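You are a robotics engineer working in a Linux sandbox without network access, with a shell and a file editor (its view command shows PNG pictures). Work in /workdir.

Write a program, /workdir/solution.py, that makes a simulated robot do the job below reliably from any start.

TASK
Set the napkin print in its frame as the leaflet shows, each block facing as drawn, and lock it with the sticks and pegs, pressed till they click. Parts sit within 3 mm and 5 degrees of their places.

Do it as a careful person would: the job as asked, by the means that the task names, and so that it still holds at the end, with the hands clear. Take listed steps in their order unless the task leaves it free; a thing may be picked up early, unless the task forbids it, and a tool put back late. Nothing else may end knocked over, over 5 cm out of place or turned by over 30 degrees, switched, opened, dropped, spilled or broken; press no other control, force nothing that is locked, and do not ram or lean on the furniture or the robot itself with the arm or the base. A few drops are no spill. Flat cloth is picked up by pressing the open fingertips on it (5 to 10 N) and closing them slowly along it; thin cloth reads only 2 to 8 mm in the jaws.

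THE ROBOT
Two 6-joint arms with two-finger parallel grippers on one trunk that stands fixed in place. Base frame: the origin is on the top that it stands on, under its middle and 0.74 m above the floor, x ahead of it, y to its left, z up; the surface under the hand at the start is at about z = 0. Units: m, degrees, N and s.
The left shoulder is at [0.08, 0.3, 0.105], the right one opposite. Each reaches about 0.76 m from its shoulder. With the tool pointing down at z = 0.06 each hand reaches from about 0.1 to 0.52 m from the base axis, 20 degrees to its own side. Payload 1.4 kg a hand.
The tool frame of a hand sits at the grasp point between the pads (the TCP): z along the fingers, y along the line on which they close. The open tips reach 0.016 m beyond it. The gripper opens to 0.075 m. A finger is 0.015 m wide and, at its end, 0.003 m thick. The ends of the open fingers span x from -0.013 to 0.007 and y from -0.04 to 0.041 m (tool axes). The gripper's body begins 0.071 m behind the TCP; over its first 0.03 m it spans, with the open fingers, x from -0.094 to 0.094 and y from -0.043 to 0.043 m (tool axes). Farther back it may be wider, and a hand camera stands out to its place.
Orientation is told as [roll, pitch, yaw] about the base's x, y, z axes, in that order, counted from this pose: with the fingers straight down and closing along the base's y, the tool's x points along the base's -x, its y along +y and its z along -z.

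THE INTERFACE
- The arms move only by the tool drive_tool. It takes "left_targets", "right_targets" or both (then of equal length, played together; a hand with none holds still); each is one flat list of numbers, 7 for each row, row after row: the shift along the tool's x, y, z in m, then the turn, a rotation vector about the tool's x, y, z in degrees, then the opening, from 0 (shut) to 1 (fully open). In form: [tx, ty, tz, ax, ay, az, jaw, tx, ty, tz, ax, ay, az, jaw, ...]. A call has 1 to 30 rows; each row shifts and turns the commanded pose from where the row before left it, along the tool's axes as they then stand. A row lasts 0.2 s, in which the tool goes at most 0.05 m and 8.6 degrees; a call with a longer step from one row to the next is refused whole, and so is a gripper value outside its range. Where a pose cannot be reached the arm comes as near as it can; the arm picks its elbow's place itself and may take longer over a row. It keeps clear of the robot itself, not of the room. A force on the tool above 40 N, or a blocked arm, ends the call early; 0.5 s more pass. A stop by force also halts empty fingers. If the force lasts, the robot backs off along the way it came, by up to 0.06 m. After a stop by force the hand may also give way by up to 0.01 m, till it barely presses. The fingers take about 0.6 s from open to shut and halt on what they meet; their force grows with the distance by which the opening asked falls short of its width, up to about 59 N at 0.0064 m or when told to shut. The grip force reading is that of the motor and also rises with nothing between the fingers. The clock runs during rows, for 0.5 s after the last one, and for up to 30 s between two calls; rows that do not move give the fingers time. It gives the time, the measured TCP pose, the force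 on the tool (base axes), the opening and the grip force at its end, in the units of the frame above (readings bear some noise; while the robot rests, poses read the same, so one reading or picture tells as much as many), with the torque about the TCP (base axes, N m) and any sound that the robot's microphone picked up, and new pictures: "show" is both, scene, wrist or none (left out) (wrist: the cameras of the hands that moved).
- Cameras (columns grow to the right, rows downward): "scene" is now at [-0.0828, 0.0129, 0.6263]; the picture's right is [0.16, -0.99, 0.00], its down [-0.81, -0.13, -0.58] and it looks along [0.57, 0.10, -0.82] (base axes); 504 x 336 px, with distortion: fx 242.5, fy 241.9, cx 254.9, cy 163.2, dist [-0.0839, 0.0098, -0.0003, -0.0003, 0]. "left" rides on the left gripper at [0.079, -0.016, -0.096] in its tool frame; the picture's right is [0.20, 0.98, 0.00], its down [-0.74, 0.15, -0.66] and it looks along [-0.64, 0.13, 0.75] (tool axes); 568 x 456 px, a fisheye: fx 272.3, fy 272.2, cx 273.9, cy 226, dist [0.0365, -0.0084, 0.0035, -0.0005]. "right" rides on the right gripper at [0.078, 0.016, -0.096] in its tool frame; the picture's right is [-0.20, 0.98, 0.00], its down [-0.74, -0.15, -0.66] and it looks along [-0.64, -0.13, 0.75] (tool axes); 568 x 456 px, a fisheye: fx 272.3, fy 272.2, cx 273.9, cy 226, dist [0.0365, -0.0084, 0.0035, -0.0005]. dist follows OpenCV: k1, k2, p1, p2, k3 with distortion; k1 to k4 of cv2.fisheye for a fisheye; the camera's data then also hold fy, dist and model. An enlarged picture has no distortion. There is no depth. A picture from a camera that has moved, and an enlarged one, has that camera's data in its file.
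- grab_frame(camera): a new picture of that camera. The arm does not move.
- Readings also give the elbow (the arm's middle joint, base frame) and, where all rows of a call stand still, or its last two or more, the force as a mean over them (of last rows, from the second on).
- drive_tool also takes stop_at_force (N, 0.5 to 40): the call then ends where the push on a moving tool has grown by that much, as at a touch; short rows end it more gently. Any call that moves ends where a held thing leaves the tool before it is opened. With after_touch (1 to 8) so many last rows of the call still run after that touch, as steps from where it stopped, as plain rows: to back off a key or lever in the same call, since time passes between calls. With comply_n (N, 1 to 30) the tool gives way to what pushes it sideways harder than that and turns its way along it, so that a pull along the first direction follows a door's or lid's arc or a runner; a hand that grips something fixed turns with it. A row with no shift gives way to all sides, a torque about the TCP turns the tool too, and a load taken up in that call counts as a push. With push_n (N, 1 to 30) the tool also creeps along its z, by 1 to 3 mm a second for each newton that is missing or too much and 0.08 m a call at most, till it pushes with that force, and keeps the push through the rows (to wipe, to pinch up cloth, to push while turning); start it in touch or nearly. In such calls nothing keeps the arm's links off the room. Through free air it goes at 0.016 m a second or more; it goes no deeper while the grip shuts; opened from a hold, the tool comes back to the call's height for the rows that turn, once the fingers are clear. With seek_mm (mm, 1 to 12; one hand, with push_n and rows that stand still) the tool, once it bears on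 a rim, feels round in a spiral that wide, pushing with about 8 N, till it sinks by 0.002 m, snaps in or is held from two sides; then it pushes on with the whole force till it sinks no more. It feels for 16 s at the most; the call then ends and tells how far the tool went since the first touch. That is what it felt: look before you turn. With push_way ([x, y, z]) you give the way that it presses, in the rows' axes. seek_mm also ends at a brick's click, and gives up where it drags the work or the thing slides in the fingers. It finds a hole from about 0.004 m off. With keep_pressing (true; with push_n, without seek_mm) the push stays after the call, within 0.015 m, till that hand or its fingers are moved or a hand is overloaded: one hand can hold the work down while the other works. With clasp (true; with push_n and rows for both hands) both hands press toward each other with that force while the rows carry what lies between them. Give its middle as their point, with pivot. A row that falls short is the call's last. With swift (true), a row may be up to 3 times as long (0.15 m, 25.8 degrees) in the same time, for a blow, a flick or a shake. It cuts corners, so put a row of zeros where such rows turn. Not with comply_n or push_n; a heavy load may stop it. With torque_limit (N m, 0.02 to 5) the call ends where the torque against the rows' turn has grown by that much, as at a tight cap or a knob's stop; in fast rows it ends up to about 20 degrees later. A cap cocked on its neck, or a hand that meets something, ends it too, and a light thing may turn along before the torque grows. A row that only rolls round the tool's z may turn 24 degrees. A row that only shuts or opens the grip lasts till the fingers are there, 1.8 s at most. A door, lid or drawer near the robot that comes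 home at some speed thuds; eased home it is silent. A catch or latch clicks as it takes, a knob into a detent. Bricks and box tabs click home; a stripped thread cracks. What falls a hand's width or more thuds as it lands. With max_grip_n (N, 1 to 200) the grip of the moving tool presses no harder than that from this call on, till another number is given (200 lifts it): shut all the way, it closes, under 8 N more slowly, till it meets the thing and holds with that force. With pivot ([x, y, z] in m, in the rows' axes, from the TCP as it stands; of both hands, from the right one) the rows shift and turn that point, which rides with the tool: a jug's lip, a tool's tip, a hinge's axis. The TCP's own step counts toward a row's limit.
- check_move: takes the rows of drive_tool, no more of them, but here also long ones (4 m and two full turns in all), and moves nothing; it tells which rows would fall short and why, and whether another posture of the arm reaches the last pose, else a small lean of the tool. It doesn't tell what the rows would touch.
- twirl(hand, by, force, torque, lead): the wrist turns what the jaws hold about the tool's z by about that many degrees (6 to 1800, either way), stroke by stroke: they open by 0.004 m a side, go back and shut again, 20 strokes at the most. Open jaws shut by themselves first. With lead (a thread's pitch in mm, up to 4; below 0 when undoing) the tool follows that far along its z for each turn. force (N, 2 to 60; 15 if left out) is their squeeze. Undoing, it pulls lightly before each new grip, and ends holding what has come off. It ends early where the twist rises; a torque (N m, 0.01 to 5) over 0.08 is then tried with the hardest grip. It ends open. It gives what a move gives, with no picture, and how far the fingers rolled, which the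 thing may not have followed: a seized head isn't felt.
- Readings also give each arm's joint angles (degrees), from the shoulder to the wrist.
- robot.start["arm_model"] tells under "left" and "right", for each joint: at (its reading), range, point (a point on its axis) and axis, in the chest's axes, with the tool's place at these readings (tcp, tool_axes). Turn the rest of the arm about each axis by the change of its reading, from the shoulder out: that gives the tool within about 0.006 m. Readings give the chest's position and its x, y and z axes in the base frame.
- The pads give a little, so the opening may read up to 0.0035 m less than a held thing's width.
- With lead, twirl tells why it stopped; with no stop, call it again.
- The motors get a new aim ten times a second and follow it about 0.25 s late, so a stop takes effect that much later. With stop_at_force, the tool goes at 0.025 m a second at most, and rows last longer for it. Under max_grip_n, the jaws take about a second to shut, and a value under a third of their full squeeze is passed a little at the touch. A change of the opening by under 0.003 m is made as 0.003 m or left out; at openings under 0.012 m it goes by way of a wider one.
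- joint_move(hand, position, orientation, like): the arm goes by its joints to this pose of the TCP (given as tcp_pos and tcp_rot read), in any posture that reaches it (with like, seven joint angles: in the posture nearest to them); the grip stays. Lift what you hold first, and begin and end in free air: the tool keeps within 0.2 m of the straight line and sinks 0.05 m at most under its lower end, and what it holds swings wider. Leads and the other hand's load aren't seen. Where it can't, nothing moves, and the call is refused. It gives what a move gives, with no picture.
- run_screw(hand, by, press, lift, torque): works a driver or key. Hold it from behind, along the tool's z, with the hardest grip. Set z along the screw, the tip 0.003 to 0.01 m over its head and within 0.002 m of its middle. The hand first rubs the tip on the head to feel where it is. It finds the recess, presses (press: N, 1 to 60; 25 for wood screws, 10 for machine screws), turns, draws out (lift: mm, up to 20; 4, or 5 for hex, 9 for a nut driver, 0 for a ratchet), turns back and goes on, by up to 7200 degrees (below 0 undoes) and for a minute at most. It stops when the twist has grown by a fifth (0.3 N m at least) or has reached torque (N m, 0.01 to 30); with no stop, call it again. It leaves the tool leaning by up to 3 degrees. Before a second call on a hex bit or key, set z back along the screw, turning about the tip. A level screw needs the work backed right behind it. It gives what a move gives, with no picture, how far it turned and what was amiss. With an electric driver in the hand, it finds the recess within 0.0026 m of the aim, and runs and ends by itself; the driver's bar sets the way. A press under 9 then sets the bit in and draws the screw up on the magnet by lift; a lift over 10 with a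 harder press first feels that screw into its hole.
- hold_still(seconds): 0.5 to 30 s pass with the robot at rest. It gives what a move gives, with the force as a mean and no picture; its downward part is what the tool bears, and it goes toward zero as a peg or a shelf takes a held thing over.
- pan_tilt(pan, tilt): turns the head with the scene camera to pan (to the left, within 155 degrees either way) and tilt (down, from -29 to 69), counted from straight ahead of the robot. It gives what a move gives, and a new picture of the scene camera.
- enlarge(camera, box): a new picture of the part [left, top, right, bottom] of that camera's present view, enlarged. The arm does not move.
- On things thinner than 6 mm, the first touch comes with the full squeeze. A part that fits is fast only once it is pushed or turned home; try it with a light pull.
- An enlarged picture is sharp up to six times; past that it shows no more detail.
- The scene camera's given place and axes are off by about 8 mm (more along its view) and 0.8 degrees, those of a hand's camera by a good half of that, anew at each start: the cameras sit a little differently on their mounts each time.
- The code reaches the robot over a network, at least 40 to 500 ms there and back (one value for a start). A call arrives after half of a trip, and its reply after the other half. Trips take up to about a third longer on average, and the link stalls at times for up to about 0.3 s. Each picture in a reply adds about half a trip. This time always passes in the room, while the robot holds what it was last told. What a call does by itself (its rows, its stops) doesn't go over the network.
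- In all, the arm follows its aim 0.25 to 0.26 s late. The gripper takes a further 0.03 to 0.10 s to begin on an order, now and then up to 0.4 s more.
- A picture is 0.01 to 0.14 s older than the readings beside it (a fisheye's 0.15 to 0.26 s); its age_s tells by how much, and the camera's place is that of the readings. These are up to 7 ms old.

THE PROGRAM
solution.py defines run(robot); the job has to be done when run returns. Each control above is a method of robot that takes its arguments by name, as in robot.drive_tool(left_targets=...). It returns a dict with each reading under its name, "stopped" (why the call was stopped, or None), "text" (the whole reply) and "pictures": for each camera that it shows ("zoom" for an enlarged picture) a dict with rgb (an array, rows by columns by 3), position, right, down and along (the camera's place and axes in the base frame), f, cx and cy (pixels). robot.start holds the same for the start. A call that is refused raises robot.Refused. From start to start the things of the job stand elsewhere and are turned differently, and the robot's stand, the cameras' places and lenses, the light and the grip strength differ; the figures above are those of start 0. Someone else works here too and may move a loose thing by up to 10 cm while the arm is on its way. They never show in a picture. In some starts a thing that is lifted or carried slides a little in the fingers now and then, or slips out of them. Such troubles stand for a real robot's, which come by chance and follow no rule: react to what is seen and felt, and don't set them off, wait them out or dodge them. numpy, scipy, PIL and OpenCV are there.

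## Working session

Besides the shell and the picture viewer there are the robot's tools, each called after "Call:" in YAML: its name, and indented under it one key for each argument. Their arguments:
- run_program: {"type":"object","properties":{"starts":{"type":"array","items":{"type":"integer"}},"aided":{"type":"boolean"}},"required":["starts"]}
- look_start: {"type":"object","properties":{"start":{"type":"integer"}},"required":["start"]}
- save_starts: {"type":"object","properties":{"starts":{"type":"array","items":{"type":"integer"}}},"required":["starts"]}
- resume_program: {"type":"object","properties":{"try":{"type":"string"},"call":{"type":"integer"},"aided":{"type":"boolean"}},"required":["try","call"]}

Start 0 reads:
time: 0.0
left_tcp_pos: [0.3929, 0.2968, 0.1102]
left_tcp_rot: [-0.2, 2.3, 0.0]
left_force: [0.6, -0.5, 0.0]
left_ft_torque: [-0.02, 0.02, 0.02]
left_width: 0.075
left_gripper_force: 0.0
left_joint angles: [0.4, 25.7, 0.0, 76.8, 79.8, 89.8, 0.4]
left_elbow: [0.195, 0.2991, 0.3429]
right_tcp_pos: [0.3978, -0.2966, 0.1175]
right_tcp_rot: [0.3, 2.0, 0.1]
right_force: [-0.8, -0.5, -0.5]
right_ft_torque: [0.01, -0.01, 0.02]
right_width: 0.075
right_gripper_force: 0.0
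right_joint angles: [0.4, 26.7, 0.0, 73.7, 81.7, 89.7, 0.3]
right_elbow: [0.198, -0.299, 0.3412]
chest position: [-0.0, 0.0, 0.105]
chest axes: [[1.0, 0.0, 0.0], [0.0, 1.0, 0.0], [0.0, 0.0, 1.0]]
head pan, tilt: [9.5, 54.8]
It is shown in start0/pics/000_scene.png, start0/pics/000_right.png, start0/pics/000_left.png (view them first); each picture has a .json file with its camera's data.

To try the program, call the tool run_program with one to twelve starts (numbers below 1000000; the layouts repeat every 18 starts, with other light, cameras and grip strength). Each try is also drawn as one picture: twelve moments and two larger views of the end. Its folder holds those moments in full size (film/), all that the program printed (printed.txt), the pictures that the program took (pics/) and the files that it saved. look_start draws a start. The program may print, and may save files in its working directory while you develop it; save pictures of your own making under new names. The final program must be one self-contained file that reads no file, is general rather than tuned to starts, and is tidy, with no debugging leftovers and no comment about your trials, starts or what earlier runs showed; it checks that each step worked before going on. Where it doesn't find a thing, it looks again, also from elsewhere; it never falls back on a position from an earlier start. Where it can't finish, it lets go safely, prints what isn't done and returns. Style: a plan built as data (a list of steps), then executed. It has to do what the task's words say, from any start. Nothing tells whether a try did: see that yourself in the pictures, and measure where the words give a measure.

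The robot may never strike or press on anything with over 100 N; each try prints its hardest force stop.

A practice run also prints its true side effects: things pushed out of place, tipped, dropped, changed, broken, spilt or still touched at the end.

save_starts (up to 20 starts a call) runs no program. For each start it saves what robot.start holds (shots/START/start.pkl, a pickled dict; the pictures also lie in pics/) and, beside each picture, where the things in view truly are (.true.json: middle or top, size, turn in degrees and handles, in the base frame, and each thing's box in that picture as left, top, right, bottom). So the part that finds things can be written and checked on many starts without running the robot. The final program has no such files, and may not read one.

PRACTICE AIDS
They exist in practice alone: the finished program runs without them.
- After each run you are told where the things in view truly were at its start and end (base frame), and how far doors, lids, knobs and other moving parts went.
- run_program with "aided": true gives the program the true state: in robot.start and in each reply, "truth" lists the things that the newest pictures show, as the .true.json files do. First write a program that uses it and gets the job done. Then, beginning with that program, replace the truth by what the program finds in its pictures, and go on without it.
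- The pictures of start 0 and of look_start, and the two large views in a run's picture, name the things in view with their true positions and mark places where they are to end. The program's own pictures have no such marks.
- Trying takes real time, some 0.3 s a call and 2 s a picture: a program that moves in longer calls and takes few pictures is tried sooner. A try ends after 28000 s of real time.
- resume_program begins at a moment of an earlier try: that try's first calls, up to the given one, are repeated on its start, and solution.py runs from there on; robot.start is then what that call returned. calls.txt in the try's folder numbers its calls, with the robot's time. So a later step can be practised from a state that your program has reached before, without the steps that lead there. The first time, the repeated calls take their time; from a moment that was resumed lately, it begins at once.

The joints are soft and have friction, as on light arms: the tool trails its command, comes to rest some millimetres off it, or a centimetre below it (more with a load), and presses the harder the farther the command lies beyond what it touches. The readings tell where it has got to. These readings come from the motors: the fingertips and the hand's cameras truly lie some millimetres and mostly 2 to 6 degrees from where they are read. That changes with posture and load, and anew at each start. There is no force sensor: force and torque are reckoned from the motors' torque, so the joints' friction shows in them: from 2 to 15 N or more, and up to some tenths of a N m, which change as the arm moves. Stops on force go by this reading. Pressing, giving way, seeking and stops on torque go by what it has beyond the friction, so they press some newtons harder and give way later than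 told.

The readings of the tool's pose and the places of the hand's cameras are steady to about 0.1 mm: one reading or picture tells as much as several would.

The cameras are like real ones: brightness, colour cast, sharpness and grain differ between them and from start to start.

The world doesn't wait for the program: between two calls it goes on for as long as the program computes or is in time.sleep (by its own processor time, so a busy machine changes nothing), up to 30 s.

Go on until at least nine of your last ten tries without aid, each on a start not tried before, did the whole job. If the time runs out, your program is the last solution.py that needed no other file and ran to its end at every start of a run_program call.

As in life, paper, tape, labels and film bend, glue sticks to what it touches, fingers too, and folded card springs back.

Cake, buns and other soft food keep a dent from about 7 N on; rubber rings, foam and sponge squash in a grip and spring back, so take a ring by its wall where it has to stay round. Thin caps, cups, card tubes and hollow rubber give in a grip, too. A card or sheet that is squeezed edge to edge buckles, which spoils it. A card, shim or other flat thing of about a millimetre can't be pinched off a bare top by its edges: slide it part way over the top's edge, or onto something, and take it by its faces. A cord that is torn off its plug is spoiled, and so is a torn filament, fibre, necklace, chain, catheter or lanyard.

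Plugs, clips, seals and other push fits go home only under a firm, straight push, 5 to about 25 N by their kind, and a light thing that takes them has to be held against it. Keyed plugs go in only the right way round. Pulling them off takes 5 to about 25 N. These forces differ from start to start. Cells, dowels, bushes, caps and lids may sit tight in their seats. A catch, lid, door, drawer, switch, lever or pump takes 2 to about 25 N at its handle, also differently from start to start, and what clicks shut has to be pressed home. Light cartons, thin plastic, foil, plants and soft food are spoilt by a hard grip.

```bash
cd /workdir; ls -laR . | head -50; cat start0/pics/*.json
```

```text
.:
total 16
drwxr-xr-x  4 agent agent 4096 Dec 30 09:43 .
drwxr-xr-x 22 root  root  4096 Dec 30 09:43 ..
drwxr-xr-x  2 agent agent 4096 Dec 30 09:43 pics
drwxr-xr-x  3 agent agent 4096 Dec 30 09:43 start0

./pics:
total 8
drwxr-xr-x 2 agent agent 4096 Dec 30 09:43 .
drwxr-xr-x 4 agent agent 4096 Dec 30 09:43 ..

./start0:
total 12
drwxr-xr-x 3 agent agent 4096 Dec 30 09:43 .
drwxr-xr-x 4 agent agent 4096 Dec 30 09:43 ..
drwxr-xr-x 2 agent agent 4096 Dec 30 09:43 pics

./start0/pics:
total 972
drwxr-xr-x 2 agent agent   4096 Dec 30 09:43 .
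drwxr-xr-x 3 agent agent   4096 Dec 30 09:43 ..
-rw-r--r-- 1 agent agent    274 Jan  1  1970 000_left.json
-rw-r--r-- 1 agent agent 346647 Jan  1  1970 000_left.png
-rw-r--r-- 1 agent agent    276 Jan  1  1970 000_right.json
-rw-r--r-- 1 agent agent 321166 Jan  1  1970 000_right.png
-rw-r--r-- 1 agent agent    276 Jan  1  1970 000_scene.json
-rw-r--r-- 1 agent agent 303097 Jan  1  1970 000_scene.png
{"position": [0.3189, 0.2807, 0.2094], "right": [-0.2036, 0.9791, 0.0043], "down": [0.7652, 0.1563, 0.6245], "along": [0.6107, 0.1304, -0.781], "f": 272.3, "cx": 273.9, "cy": 226.0, "fy": 272.2, "dist": [0.0365, -0.0084, 0.0035, -0.0005], "model": "fisheye", "age_s": 0.211}{"position": [0.3228, -0.2804, 0.2163], "right": [0.2018, 0.9794, -0.0034], "down": [0.7624, -0.155, 0.6283], "along": [0.6148, -0.1294, -0.7779], "f": 272.3, "cx": 273.9, "cy": 226.0, "fy": 272.2, "dist": [0.0365, -0.0084, 0.0035, -0.0005], "model": "fisheye", "age_s": 0.21}{"position": [-0.0828, 0.0129, 0.6263], "right": [0.1649, -0.9863, 0.0], "down": [-0.8062, -0.1348, -0.576], "along": [0.5682, 0.095, -0.8174], "f": 242.5, "cx": 254.9, "cy": 163.2, "fy": 241.9, "dist": [-0.0839, 0.0098, -0.0003, -0.0003, 0], "model": "radial", "age_s": 0.05}
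```

View /workdir/start0/pics/000_scene.png

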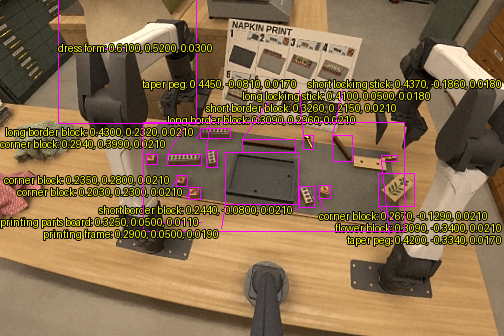

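View /workdir/start0/pics/000_right.png

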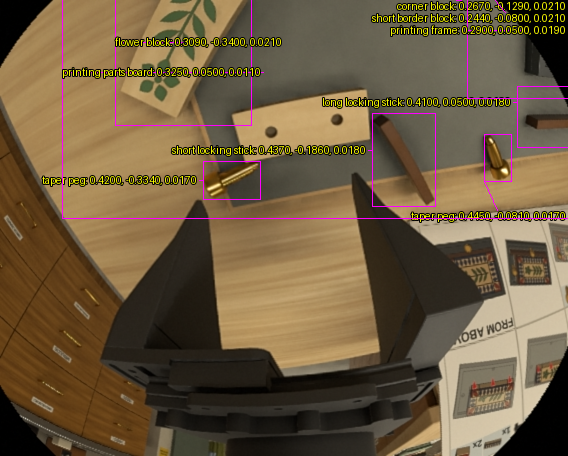

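View /workdir/start0/pics/000_left.png

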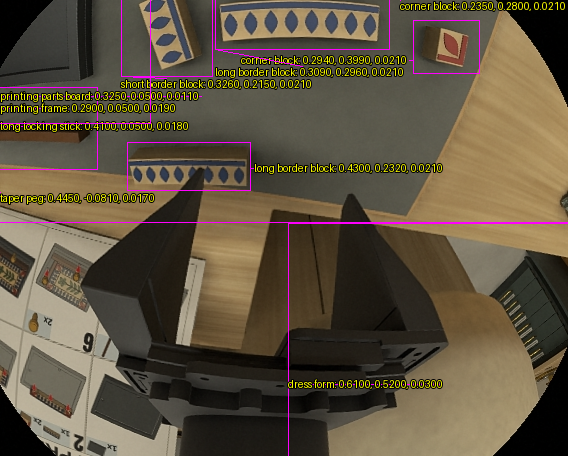

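Call:
save_starts:
  starts: [0,1,2,3,4,5,6,7,8,9,10,11,12,13,14,15,16,17]

```text
shots/0: start.pkl, pics/000_scene.true.json, pics/000_right.true.json, pics/000_left.true.json
shots/1: start.pkl, pics/000_scene.true.json, pics/000_right.true.json, pics/000_left.true.json
shots/2: start.pkl, pics/000_scene.true.json, pics/000_right.true.json, pics/000_left.true.json
shots/3: start.pkl, pics/000_scene.true.json, pics/000_right.true.json, pics/000_left.true.json
shots/4: start.pkl, pics/000_scene.true.json, pics/000_right.true.json, pics/000_left.true.json
shots/5: start.pkl, pics/000_scene.true.json, pics/000_right.true.json, pics/000_left.true.json
shots/6: start.pkl, pics/000_scene.true.json, pics/000_right.true.json, pics/000_left.true.json
shots/7: start.pkl, pics/000_scene.true.json, pics/000_right.true.json, pics/000_left.true.json
shots/8: start.pkl, pics/000_scene.true.json, pics/000_right.true.json, pics/000_left.true.json
shots/9: start.pkl, pics/000_scene.true.json, pics/000_right.true.json, pics/000_left.true.json
shots/10: start.pkl, pics/000_scene.true.json, pics/000_right.true.json, pics/000_left.true.json
shots/11: start.pkl, pics/000_scene.true.json, pics/000_right.true.json, pics/000_left.true.json
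shots/12: start.pkl, pics/000_scene.true.json, pics/000_right.true.json, pics/000_left.true.json
shots/13: start.pkl, pics/000_scene.true.json, pics/000_right.true.json, pics/000_left.true.json
shots/14: start.pkl, pics/000_scene.true.json, pics/000_right.true.json, pics/000_left.true.json
shots/15: start.pkl, pics/000_scene.true.json, pics/000_right.true.json, pics/000_left.true.json
shots/16: start.pkl, pics/000_scene.true.json, pics/000_right.true.json, pics/000_left.true.json
shots/17: start.pkl, pics/000_scene.true.json, pics/000_right.true.json, pics/000_left.true.json
```

```bash
cd /workdir; nproc; free -g; python3 -c "
import sys, numpy, scipy, cv2, PIL
print(sys.version, numpy.__version__, scipy.__version__, cv2.__version__, PIL.__version__)"; pip list 2>/dev/null | head -50
```

```text
2
               total        used        free      shared  buff/cache   available
Mem:               3           0           3           0           0           3
Swap:              0           0           0
3.13.15 (main, Aug  5 2026, 12:25:43) [GCC 15.3.0] 2.3.5 1.16.1 4.12.0 12.3.0
```

```bash
cd /workdir; ls shots/0 shots/0/pics; python3 -c "
import json
for t in json.load(open('shots/0/pics/000_scene.true.json')).items() if isinstance(json.load(open('shots/0/pics/000_scene.true.json')),dict) else json.load(open('shots/0/pics/000_scene.true.json')): print(t)
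import pickle
s=pickle.load(open('shots/0/start.pkl','rb'))
for k,v in s.items():
    if k=='pictures':
        for c,p in v.items(): print(c,{a:(b.shape if a=='rgb' else b) for a,b in p.items()})
    else: print(k,v)
"
```

```text
shots/0:
pics
start.pkl

shots/0/pics:
000_left.json
000_left.png
000_left.true.json
000_right.json
000_right.png
000_right.true.json
000_scene.json
000_scene.png
000_scene.true.json
('time_s', 0.0)
('things', [{'name': 'corner block', 'centre': [0.203, 0.23, 0.021], 'size': [0.024, 0.024, 0.023], 'yaw': -169.0, 'tilt': 0, 'foot_top_z': [0.009, 0.032], 'box': [189, 187, 200, 199]}, {'name': 'corner block', 'centre': [0.235, 0.28, 0.021], 'size': [0.024, 0.024, 0.023], 'yaw': -90.0, 'tilt': 0, 'foot_top_z': [0.009, 0.032], 'box': [176, 175, 187, 186]}, {'name': 'corner block', 'centre': [0.294, 0.399, 0.021], 'size': [0.024, 0.024, 0.023], 'yaw': -79.0, 'tilt': 0, 'foot_top_z': [0.009, 0.032], 'box': [146, 154, 157, 164]}, {'name': 'corner block', 'centre': [0.267, -0.129, 0.021], 'size': [0.024, 0.024, 0.023], 'yaw': 76.0, 'tilt': 0, 'foot_top_z': [0.009, 0.032], 'box': [319, 185, 330, 198]}, {'name': 'long border block', 'centre': [0.43, 0.232, 0.021], 'size': [0.096, 0.024, 0.023], 'yaw': 97.0, 'tilt': 0, 'foot_top_z': [0.009, 0.032], 'box': [200, 128, 230, 138]}, {'name': 'long border block', 'centre': [0.309, 0.296, 0.021], 'size': [0.096, 0.024, 0.023], 'yaw': 103.0, 'tilt': 0, 'foot_top_z': [0.009, 0.032], 'box': [167, 154, 201, 165]}, {'name': 'short border block', 'centre': [0.244, -0.08, 0.021], 'size': [0.048, 0.024, 0.023], 'yaw': -157.0, 'tilt': 0, 'foot_top_z': [0.009, 0.032], 'box': [299, 186, 314, 207]}, {'name': 'short border block', 'centre': [0.326, 0.215, 0.021], 'size': [0.048, 0.024, 0.023], 'yaw': 23.0, 'tilt': 0, 'foot_top_z':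 [0.009, 0.032], 'box': [206, 150, 217, 167]}, {'name': 'flower block', 'centre': [0.309, -0.34, 0.021], 'size': [0.096, 0.048, 0.023], 'yaw': -45.0, 'tilt': 0, 'foot_top_z': [0.009, 0.032], 'box': [378, 173, 414, 206]}, {'name': 'long locking stick', 'centre': [0.41, 0.05, 0.018], 'size': [0.17, 0.01, 0.018], 'yaw': -90.0, 'tilt': 0, 'foot_top_z': [0.009, 0.027], 'box': [242, 139, 295, 152]}, {'name': 'short locking stick', 'centre': [0.437, -0.186, 0.018], 'size': [0.095, 0.01, 0.018], 'yaw': -150.0, 'tilt': 0, 'foot_top_z': [0.009, 0.027], 'box': [332, 135, 352, 161]}, {'name': 'taper peg', 'centre': [0.42, -0.334, 0.017], 'size': [0.021, 0.021, 0.047], 'yaw': 149.0, 'tilt': 80, 'foot_top_z': [0.001, 0.033], 'box': [381, 155, 397, 161]}, {'name': 'taper peg', 'centre': [0.445, -0.081, 0.017], 'size': [0.021, 0.021, 0.047], 'yaw': -103.0, 'tilt': 80, 'foot_top_z': [0.001, 0.033], 'box': [303, 135, 313, 149]}, {'name': 'printing parts board', 'centre': [0.325, 0.05, 0.011], 'size': [0.8, 0.27, 0.021], 'yaw': -90.0, 'tilt': 0, 'foot_top_z': [0.0, 0.021], 'box': [143, 122, 404, 231]}, {'name': 'printing frame', 'centre': [0.29, 0.05, 0.019], 'size': [0.191, 0.143, 0.019], 'yaw': -90.0, 'tilt': 0, 'foot_top_z': [0.009, 0.028], 'box': [225, 152, 298, 204]}, {'name': 'dress form', 'centre': [0.61, 0.52, 0.03], 'size': [0.38, 0.38, 1.54], 'yaw': 80.0, 'tilt': 0, 'foot_top_z': [-0.74, 0.8], 'box': [58, -27, 196, 123]}])
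stopped None
text time: 0.0
left_tcp_pos: [0.3929, 0.2968, 0.1102]
left_tcp_rot: [-0.2, 2.3, 0.0]
left_force: [0.6, -0.5, 0.0]
left_ft_torque: [-0.02, 0.02, 0.02]
left_width: 0.075
left_gripper_force: 0.0
left_joint angles: [0.4, 25.7, 0.0, 76.8, 79.8, 89.8, 0.4]
left_elbow: [0.195, 0.2991, 0.3429]
right_tcp_pos: [0.3978, -0.2966, 0.1175]
right_tcp_rot: [0.3, 2.0, 0.1]
right_force: [-0.8, -0.5, -0.5]
right_ft_torque: [0.01, -0.01, 0.02]
right_width: 0.075
right_gripper_force: 0.0
right_joint angles: [0.4, 26.7, 0.0, 73.7, 81.7, 89.7, 0.3]
right_elbow: [0.198, -0.299, 0.3412]
chest position: [-0.0, 0.0, 0.105]
chest axes: [[1.0, 0.0, 0.0], [0.0, 1.0, 0.0], [0.0, 0.0, 1.0]]
head pan, tilt: [9.5, 54.8]
time 0.0
left_tcp_pos [0.3929, 0.2968, 0.1102]
left_tcp_rot [-0.2, 2.3, 0.0]
left_force [0.6, -0.5, 0.0]
left_ft_torque [-0.02, 0.02, 0.02]
left_width 0.075
left_gripper_force 0.0
left_joint angles [0.4, 25.7, 0.0, 76.8, 79.8, 89.8, 0.4]
left_elbow [0.195, 0.2991, 0.3429]
right_tcp_pos [0.3978, -0.2966, 0.1175]
right_tcp_rot [0.3, 2.0, 0.1]
right_force [-0.8, -0.5, -0.5]
right_ft_torque [0.01, -0.01, 0.02]
right_width 0.075
right_gripper_force 0.0
right_joint angles [0.4, 26.7, 0.0, 73.7, 81.7, 89.7, 0.3]
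right_elbow [0.198, -0.299, 0.3412]
chest position [-0.0, 0.0, 0.105]
chest axes [[1.0, 0.0, 0.0], [0.0, 1.0, 0.0], [0.0, 0.0, 1.0]]
head pan, tilt [9.5, 54.8]
scene {'position': array([-0.0828,  0.0129,  0.6263]), 'right': array([ 0.1649, -0.9863,  0.    ]), 'down': array([-0.8062, -0.1348, -0.576 ]), 'along': array([ 0.5682,  0.095 , -0.8174]), 'f': 242.5, 'cx': 254.9, 'cy': 163.2, 'fy': 241.9, 'dist': array([-0.0839,  0.0098, -0.0003, -0.0003,  0.    ]), 'model': 'radial', 'age_s': 0.05, 'rgb': (336, 504, 3)}
right {'position': array([ 0.3228, -0.2804,  0.2163]), 'right': array([ 0.2018,  0.9794, -0.0034]), 'down': array([ 0.7624, -0.155 ,  0.6283]), 'along': array([ 0.6148, -0.1294, -0.7779]), 'f': 272.3, 'cx': 273.9, 'cy': 226.0, 'fy': 272.2, 'dist': array([ 0.0365, -0.0084,  0.0035, -0.0005]), 'model': 'fisheye', 'age_s': 0.21, 'rgb': (456, 568, 3)}
left {'position': array([0.3189, 0.2807, 0.2094]), 'right': array([-0.2036,  0.9791,  0.0043]), 'down': array([0.7652, 0.1563, 0.6245]), 'along': array([ 0.6107,  0.1304, -0.781 ]), 'f': 272.3, 'cx': 273.9, 'cy': 226.0, 'fy': 272.2, 'dist': array([ 0.0365, -0.0084,  0.0035, -0.0005]), 'model': 'fisheye', 'age_s': 0.211, 'rgb': (456, 568, 3)}
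arm_model {'left': {'at': [0.38, 25.71, 0.0, 76.77, 79.84, 89.77, 0.42], 'range': [[-148.0, 173.0], [-88.0, 118.0], [0.0, 0.0], [2.0, 175.0], [-88.0, 88.0], [2.0, 178.0], [-118.0, 118.0]], 'point': [[0.06, 0.3, -0.0409], [0.08, 0.2998, 0.0], [0.08, 0.2998, 0.0], [0.1945, 0.2991, 0.2379], [0.4467, 0.2974, 0.2435], [0.4832, 0.2972, 0.168], [0.4423, 0.2973, 0.1343]], 'axis': [[0.0, 0.0, -1.0], [0.0066, 1.0, 0.0], [0.0, 0.0, 0.0], [0.0066, 1.0, 0.0], [0.0066, 1.0, 0.0], [0.9992, -0.0066, -0.0405], [0.0405, 0.0037, 0.9992]], 'slides': [False, False, False, False, False, False, False], 'tcp': [0.393, 0.2968, 0.0052], 'tool_axes': [[-0.9992, -0.0007, 0.0405], [-0.0008, 1.0, -0.0037], [-0.0405, -0.0037, -0.9992]]}, 'right': {'at': [0.41, 26.66, 0.0, 73.68, 81.68, 89.72, 0.35], 'range': [[-148.0, 173.0], [-88.0, 118.0], [0.0, 0.0], [2.0, 175.0], [-88.0, 88.0], [2.0, 178.0], [-118.0, 118.0]], 'point': [[0.06, -0.3, -0.0409], [0.08, -0.2998, 0.0], [0.08, -0.2998, 0.0], [0.1984, -0.299, 0.236], [0.4502, -0.2972, 0.251], [0.4871, -0.2969, 0.1757], [0.4464, -0.2971, 0.1418]], 'axis': [[0.0, 0.0, 1.0], [-0.0072, 1.0, 0.0], [0.0, 0.0, 0.0], [-0.0072, 1.0, 0.0], [-0.0072, 1.0, 0.0], [-0.9994, -0.0072, 0.0352], [-0.0353, 0.0046, -0.9994]], 'slides': [False, False, False, False, False, False, False], 'tcp': [0.3978, -0.2965, 0.0124], 'tool_axes': [[-0.9994, -0.0011, 0.0352], [-0.0009, 1.0, 0.0047], [-0.0353, 0.0046, -0.9994]]}}
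```

```bash
cd /workdir; cat > solution.py <<'E'
import numpy as np
from PIL import Image
def run(robot):
    r = robot.enlarge(camera="scene", box=[215,10,375,125])
    print({k:v for k,v in r['pictures']['zoom'].items() if k!='rgb'}, r['pictures']['zoom']['rgb'].shape)
    for box in ([225,15,300,70],[290,25,365,90],[225,55,300,110],[280,70,365,125],[215,135,315,210],[300,125,420,215],[135,120,235,205]):
        r = robot.enlarge(camera="scene", box=box)
        print({k:v for k,v in r['pictures']['zoom'].items() if k!='rgb'}, r['pictures']['zoom']['rgb'].shape)
        print(r['text'])
E
python3 -c "
from PIL import Image
ims=[Image.open(f'shots/{i}/pics/000_scene.png') for i in range(18)]
W=Image.new('RGB',(504*3,336*3))
for k in range(2):
    for i in range(9): W.paste(ims[k*9+i],((i%3)*504,(i//3)*336))
    W.save(f'pics/all{k}.png')
"
```

```text
(no output)
```

Call:
run_program:
  starts: [0]

```text
start 0: the program ran to its end; ended at 3 s after 8 calls; force stops 0; side effects: none; picture: runs/002_start0/film.png
truly, at the start (base frame, m): corner block middle [0.203, 0.23, 0.021], turned -169.0 degrees; corner block middle [0.235, 0.28, 0.021], turned -90.0 degrees; corner block middle [0.294, 0.399, 0.021], turned -79.0 degrees; corner block middle [0.267, -0.129, 0.021], turned 76.0 degrees; long border block middle [0.43, 0.232, 0.021], turned 97.0 degrees; long border block middle [0.309, 0.296, 0.021], turned 103.0 degrees; short border block middle [0.244, -0.08, 0.021], turned -157.0 degrees; short border block middle [0.326, 0.215, 0.021], turned 23.0 degrees; flower block middle [0.309, -0.34, 0.021], turned -45.0 degrees; long locking stick middle [0.41, 0.05, 0.018], turned -90.0 degrees; short locking stick middle [0.437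, -0.186, 0.018], turned -150.0 degrees; taper peg middle [0.42, -0.334, 0.017], turned 149.0 degrees; taper peg middle [0.445, -0.081, 0.017], turned -103.0 degrees; printing parts board middle [0.325, 0.05, 0.011], turned -90.0 degrees; printing frame middle [0.29, 0.05, 0.019], turned -90.0 degrees; dress form middle [0.61, 0.52, 0.03], turned 80.0 degrees
truly, at the end (base frame, m): corner block middle [0.203, 0.23, 0.021], turned -169.0 degrees; corner block middle [0.235, 0.28, 0.021], turned -90.0 degrees; corner block middle [0.294, 0.399, 0.021], turned -79.0 degrees; corner block middle [0.267, -0.129, 0.021], turned 76.0 degrees; long border block middle [0.43, 0.232, 0.021], turned 97.0 degrees; long border block middle [0.309, 0.296, 0.021], turned 103.0 degrees; short border block middle [0.244, -0.08, 0.021], turned -157.0 degrees; short border block middle [0.326, 0.215, 0.021], turned 23.0 degrees; flower block middle [0.309, -0.34, 0.021], turned -45.0 degrees; long locking stick middle [0.41, 0.05, 0.018], turned -90.0 degrees; short locking stick middle [0.437, -0.186, 0.018], turned -150.0 degrees; taper peg middle [0.42, -0.334, 0.017], turned 149.0 degrees; taper peg middle [0.445, -0.081, 0.017], turned -103.0 degrees; printing parts board middle [0.325, 0.05, 0.011], turned -90.0 degrees; printing frame middle [0.29, 0.05, 0.019], turned -90.0 degrees; dress form middle [0.61, 0.52, 0.03], turned 80.0 degrees
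{'position': array([-0.0828,  0.0129,  0.6263]), 'right': array([ 0.1649, -0.9863,  0.    ]), 'down': array([-0.8062, -0.1348, -0.576 ]), 'along': array([ 0.5682,  0.095 , -0.8174]), 'f': 648.4, 'cx': 137.1, 'cy': 434.6, 'age_s': 0.02} (332, 504, 3)
{'position': array([-0.0828,  0.0129,  0.6263]), 'right': array([ 0.1649, -0.9863,  0.    ]), 'down': array([-0.8062, -0.1348, -0.576 ]), 'along': array([ 0.5682,  0.095 , -0.8174]), 'f': 1357.6, 'cx': 207.4, 'cy': 861.5, 'age_s': 0.048} (332, 504, 3)
5.60 times; it has an f, cx and cy of its own
{'position': array([-0.0828,  0.0129,  0.6263]), 'right': array([ 0.1649, -0.9863,  0.    ]), 'down': array([-0.8062, -0.1348, -0.576 ]), 'along': array([ 0.5682,  0.095 , -0.8174]), 'f': 1132.2, 'cx': -100.3, 'cy': 677.5, 'age_s': 0.038} (332, 504, 3)
4.67 times; it has an f, cx and cy of its own
{'position': array([-0.0828,  0.0129,  0.6263]), 'right': array([ 0.1649, -0.9863,  0.    ]), 'down': array([-0.8062, -0.1348, -0.576 ]), 'along': array([ 0.5682,  0.095 , -0.8174]), 'f': 1408.6, 'cx': 206.6, 'cy': 642.4, 'age_s': 0.033} (332, 504, 3)
5.81 times; it has an f, cx and cy of its own
{'position': array([-0.0828,  0.0129,  0.6263]), 'right': array([ 0.1649, -0.9863,  0.    ]), 'down': array([-0.8062, -0.1348, -0.576 ]), 'along': array([ 0.5682,  0.095 , -0.8174]), 'f': 1382.6, 'cx': -143.5, 'cy': 549.8, 'age_s': 0.027} (332, 504, 3)
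5.70 times; it has an f, cx and cy of its own
{'position': array([-0.0828,  0.0129,  0.6263]), 'right': array([ 0.1649, -0.9863,  0.    ]), 'down': array([-0.8062, -0.1348, -0.576 ]), 'along': array([ 0.5682,  0.095 , -0.8174]), 'f': 1061.0, 'cx': 207.2, 'cy': 124.4, 'age_s': 0.031} (332, 504, 3)
4.38 times; it has an f, cx and cy of its own
{'position': array([-0.0828,  0.0129,  0.6263]), 'right': array([ 0.1649, -0.9863,  0.    ]), 'down': array([-0.8062, -0.1348, -0.576 ]), 'along': array([ 0.5682,  0.095 , -0.8174]), 'f': 852.7, 'cx': -131.4, 'cy': 140.4, 'age_s': 0.022} (332, 504, 3)
3.52 times; it has an f, cx and cy of its own
{'position': array([-0.0828,  0.0129,  0.6263]), 'right': array([ 0.1649, -0.9863,  0.    ]), 'down': array([-0.8062, -0.1348, -0.576 ]), 'along': array([ 0.5682,  0.095 , -0.8174]), 'f': 922.3, 'cx': 523.0, 'cy': 168.6, 'age_s': 0.049} (332, 504, 3)
3.80 times; it has an f, cx and cy of its own
```

View /workdir/pics/all0.png

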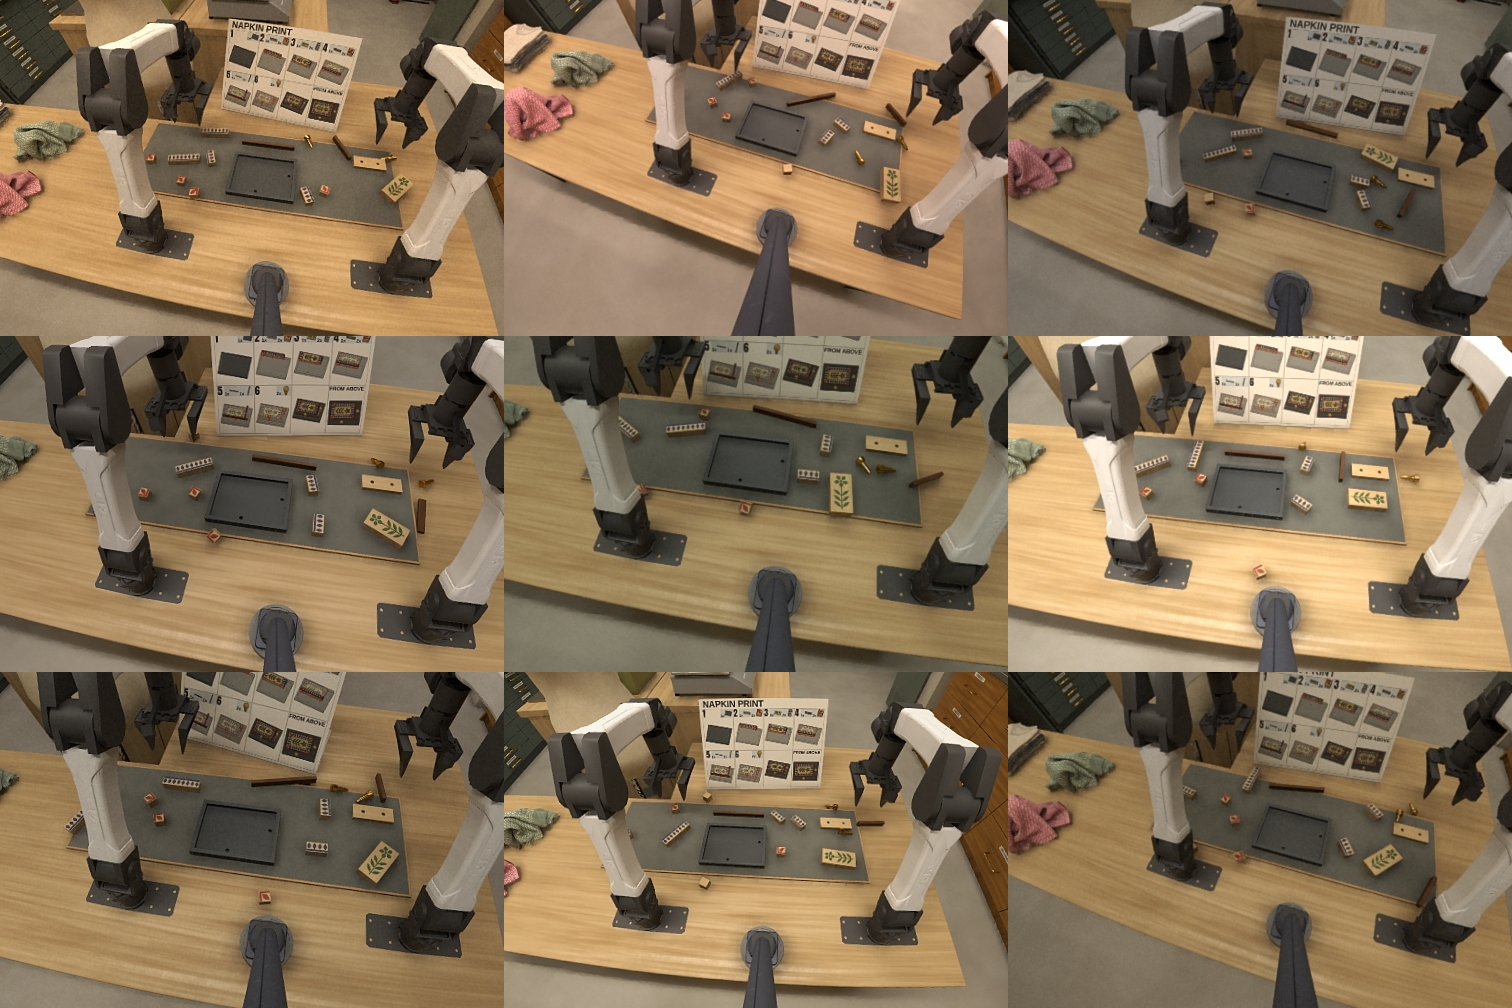

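View /workdir/pics/all1.png

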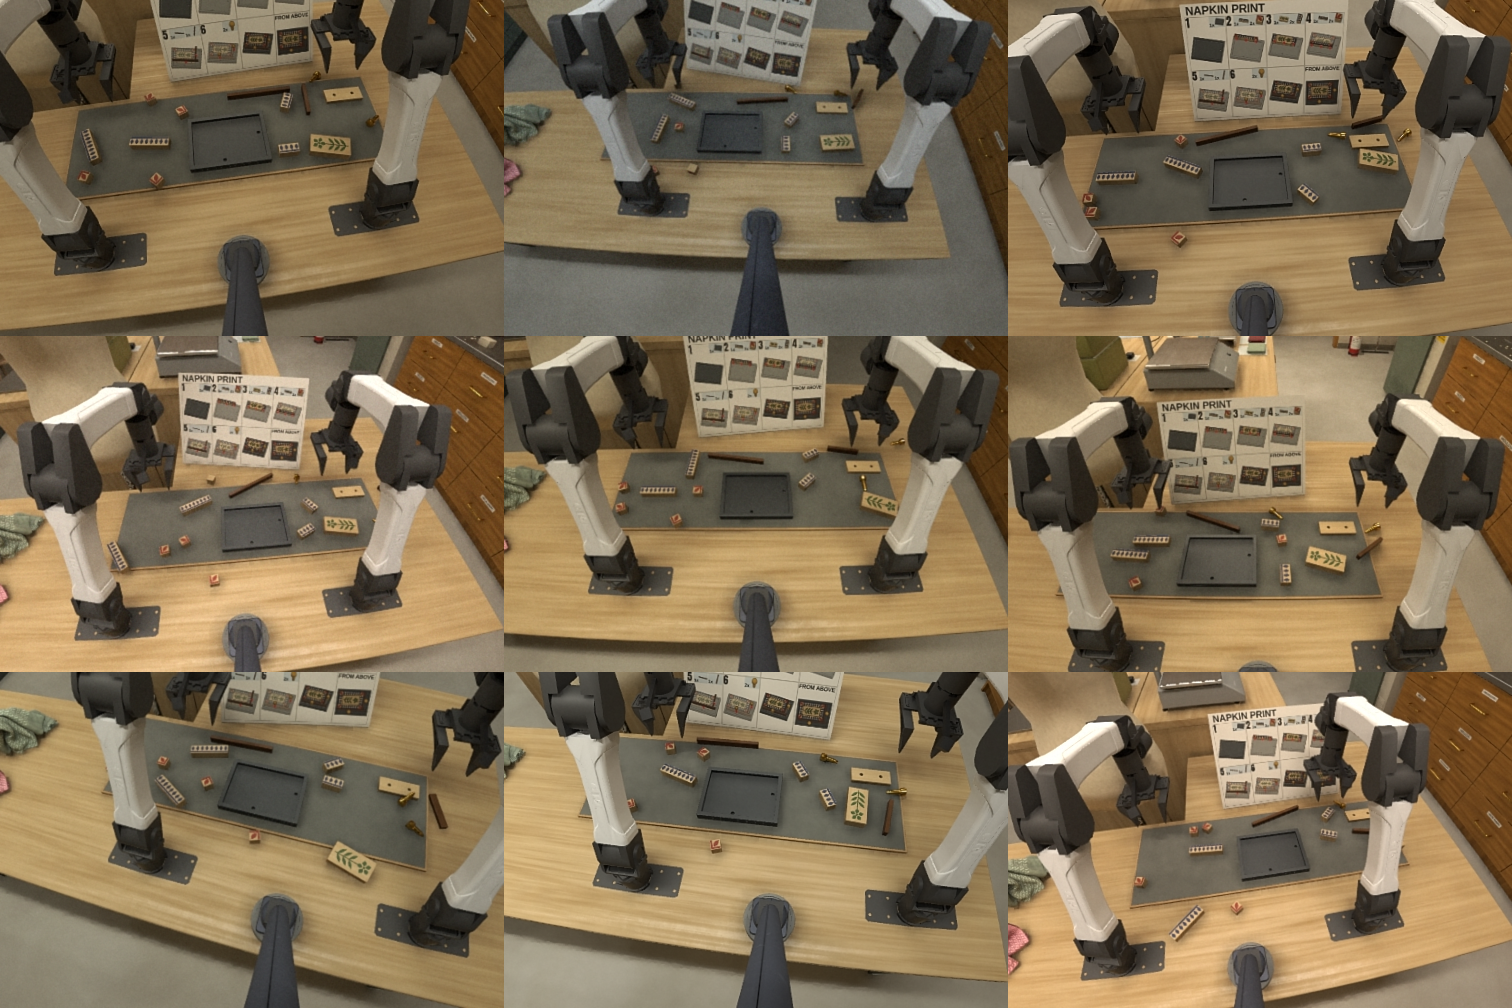

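```bash
cd /workdir; ls runs/002_start0 runs/002_start0/pics; python3 -c "
from PIL import Image
import glob
fs=sorted(glob.glob('runs/002_start0/pics/*zoom*.png'))
print(fs)
W=Image.new('RGB',(1008*2,664*2))
for i,f in enumerate(fs[1:5]): W.paste(Image.open(f).resize((1008,664),Image.LANCZOS),((i%2)*1008,(i//2)*664))
W.save('pics/leaf.png')
W=Image.new('RGB',(1008*2,664*2))
for i,f in enumerate([fs[0]]+fs[5:8]): W.paste(Image.open(f).resize((1008,664),Image.LANCZOS),((i%2)*1008,(i//2)*664))
W.save('pics/parts.png')
"
```

```text
runs/002_start0:
calls.txt
film
film.png
pics
printed.txt
solution.py

runs/002_start0/pics:
000_left.json
000_left.png
000_right.json
000_right.png
000_scene.json
000_scene.png
001_zoom.json
001_zoom.png
002_zoom.json
002_zoom.png
003_zoom.json
003_zoom.png
004_zoom.json
004_zoom.png
005_zoom.json
005_zoom.png
006_zoom.json
006_zoom.png
007_zoom.json
007_zoom.png
008_zoom.json
008_zoom.png
['runs/002_start0/pics/001_zoom.png', 'runs/002_start0/pics/002_zoom.png', 'runs/002_start0/pics/003_zoom.png', 'runs/002_start0/pics/004_zoom.png', 'runs/002_start0/pics/005_zoom.png', 'runs/002_start0/pics/006_zoom.png', 'runs/002_start0/pics/007_zoom.png', 'runs/002_start0/pics/008_zoom.png']
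```

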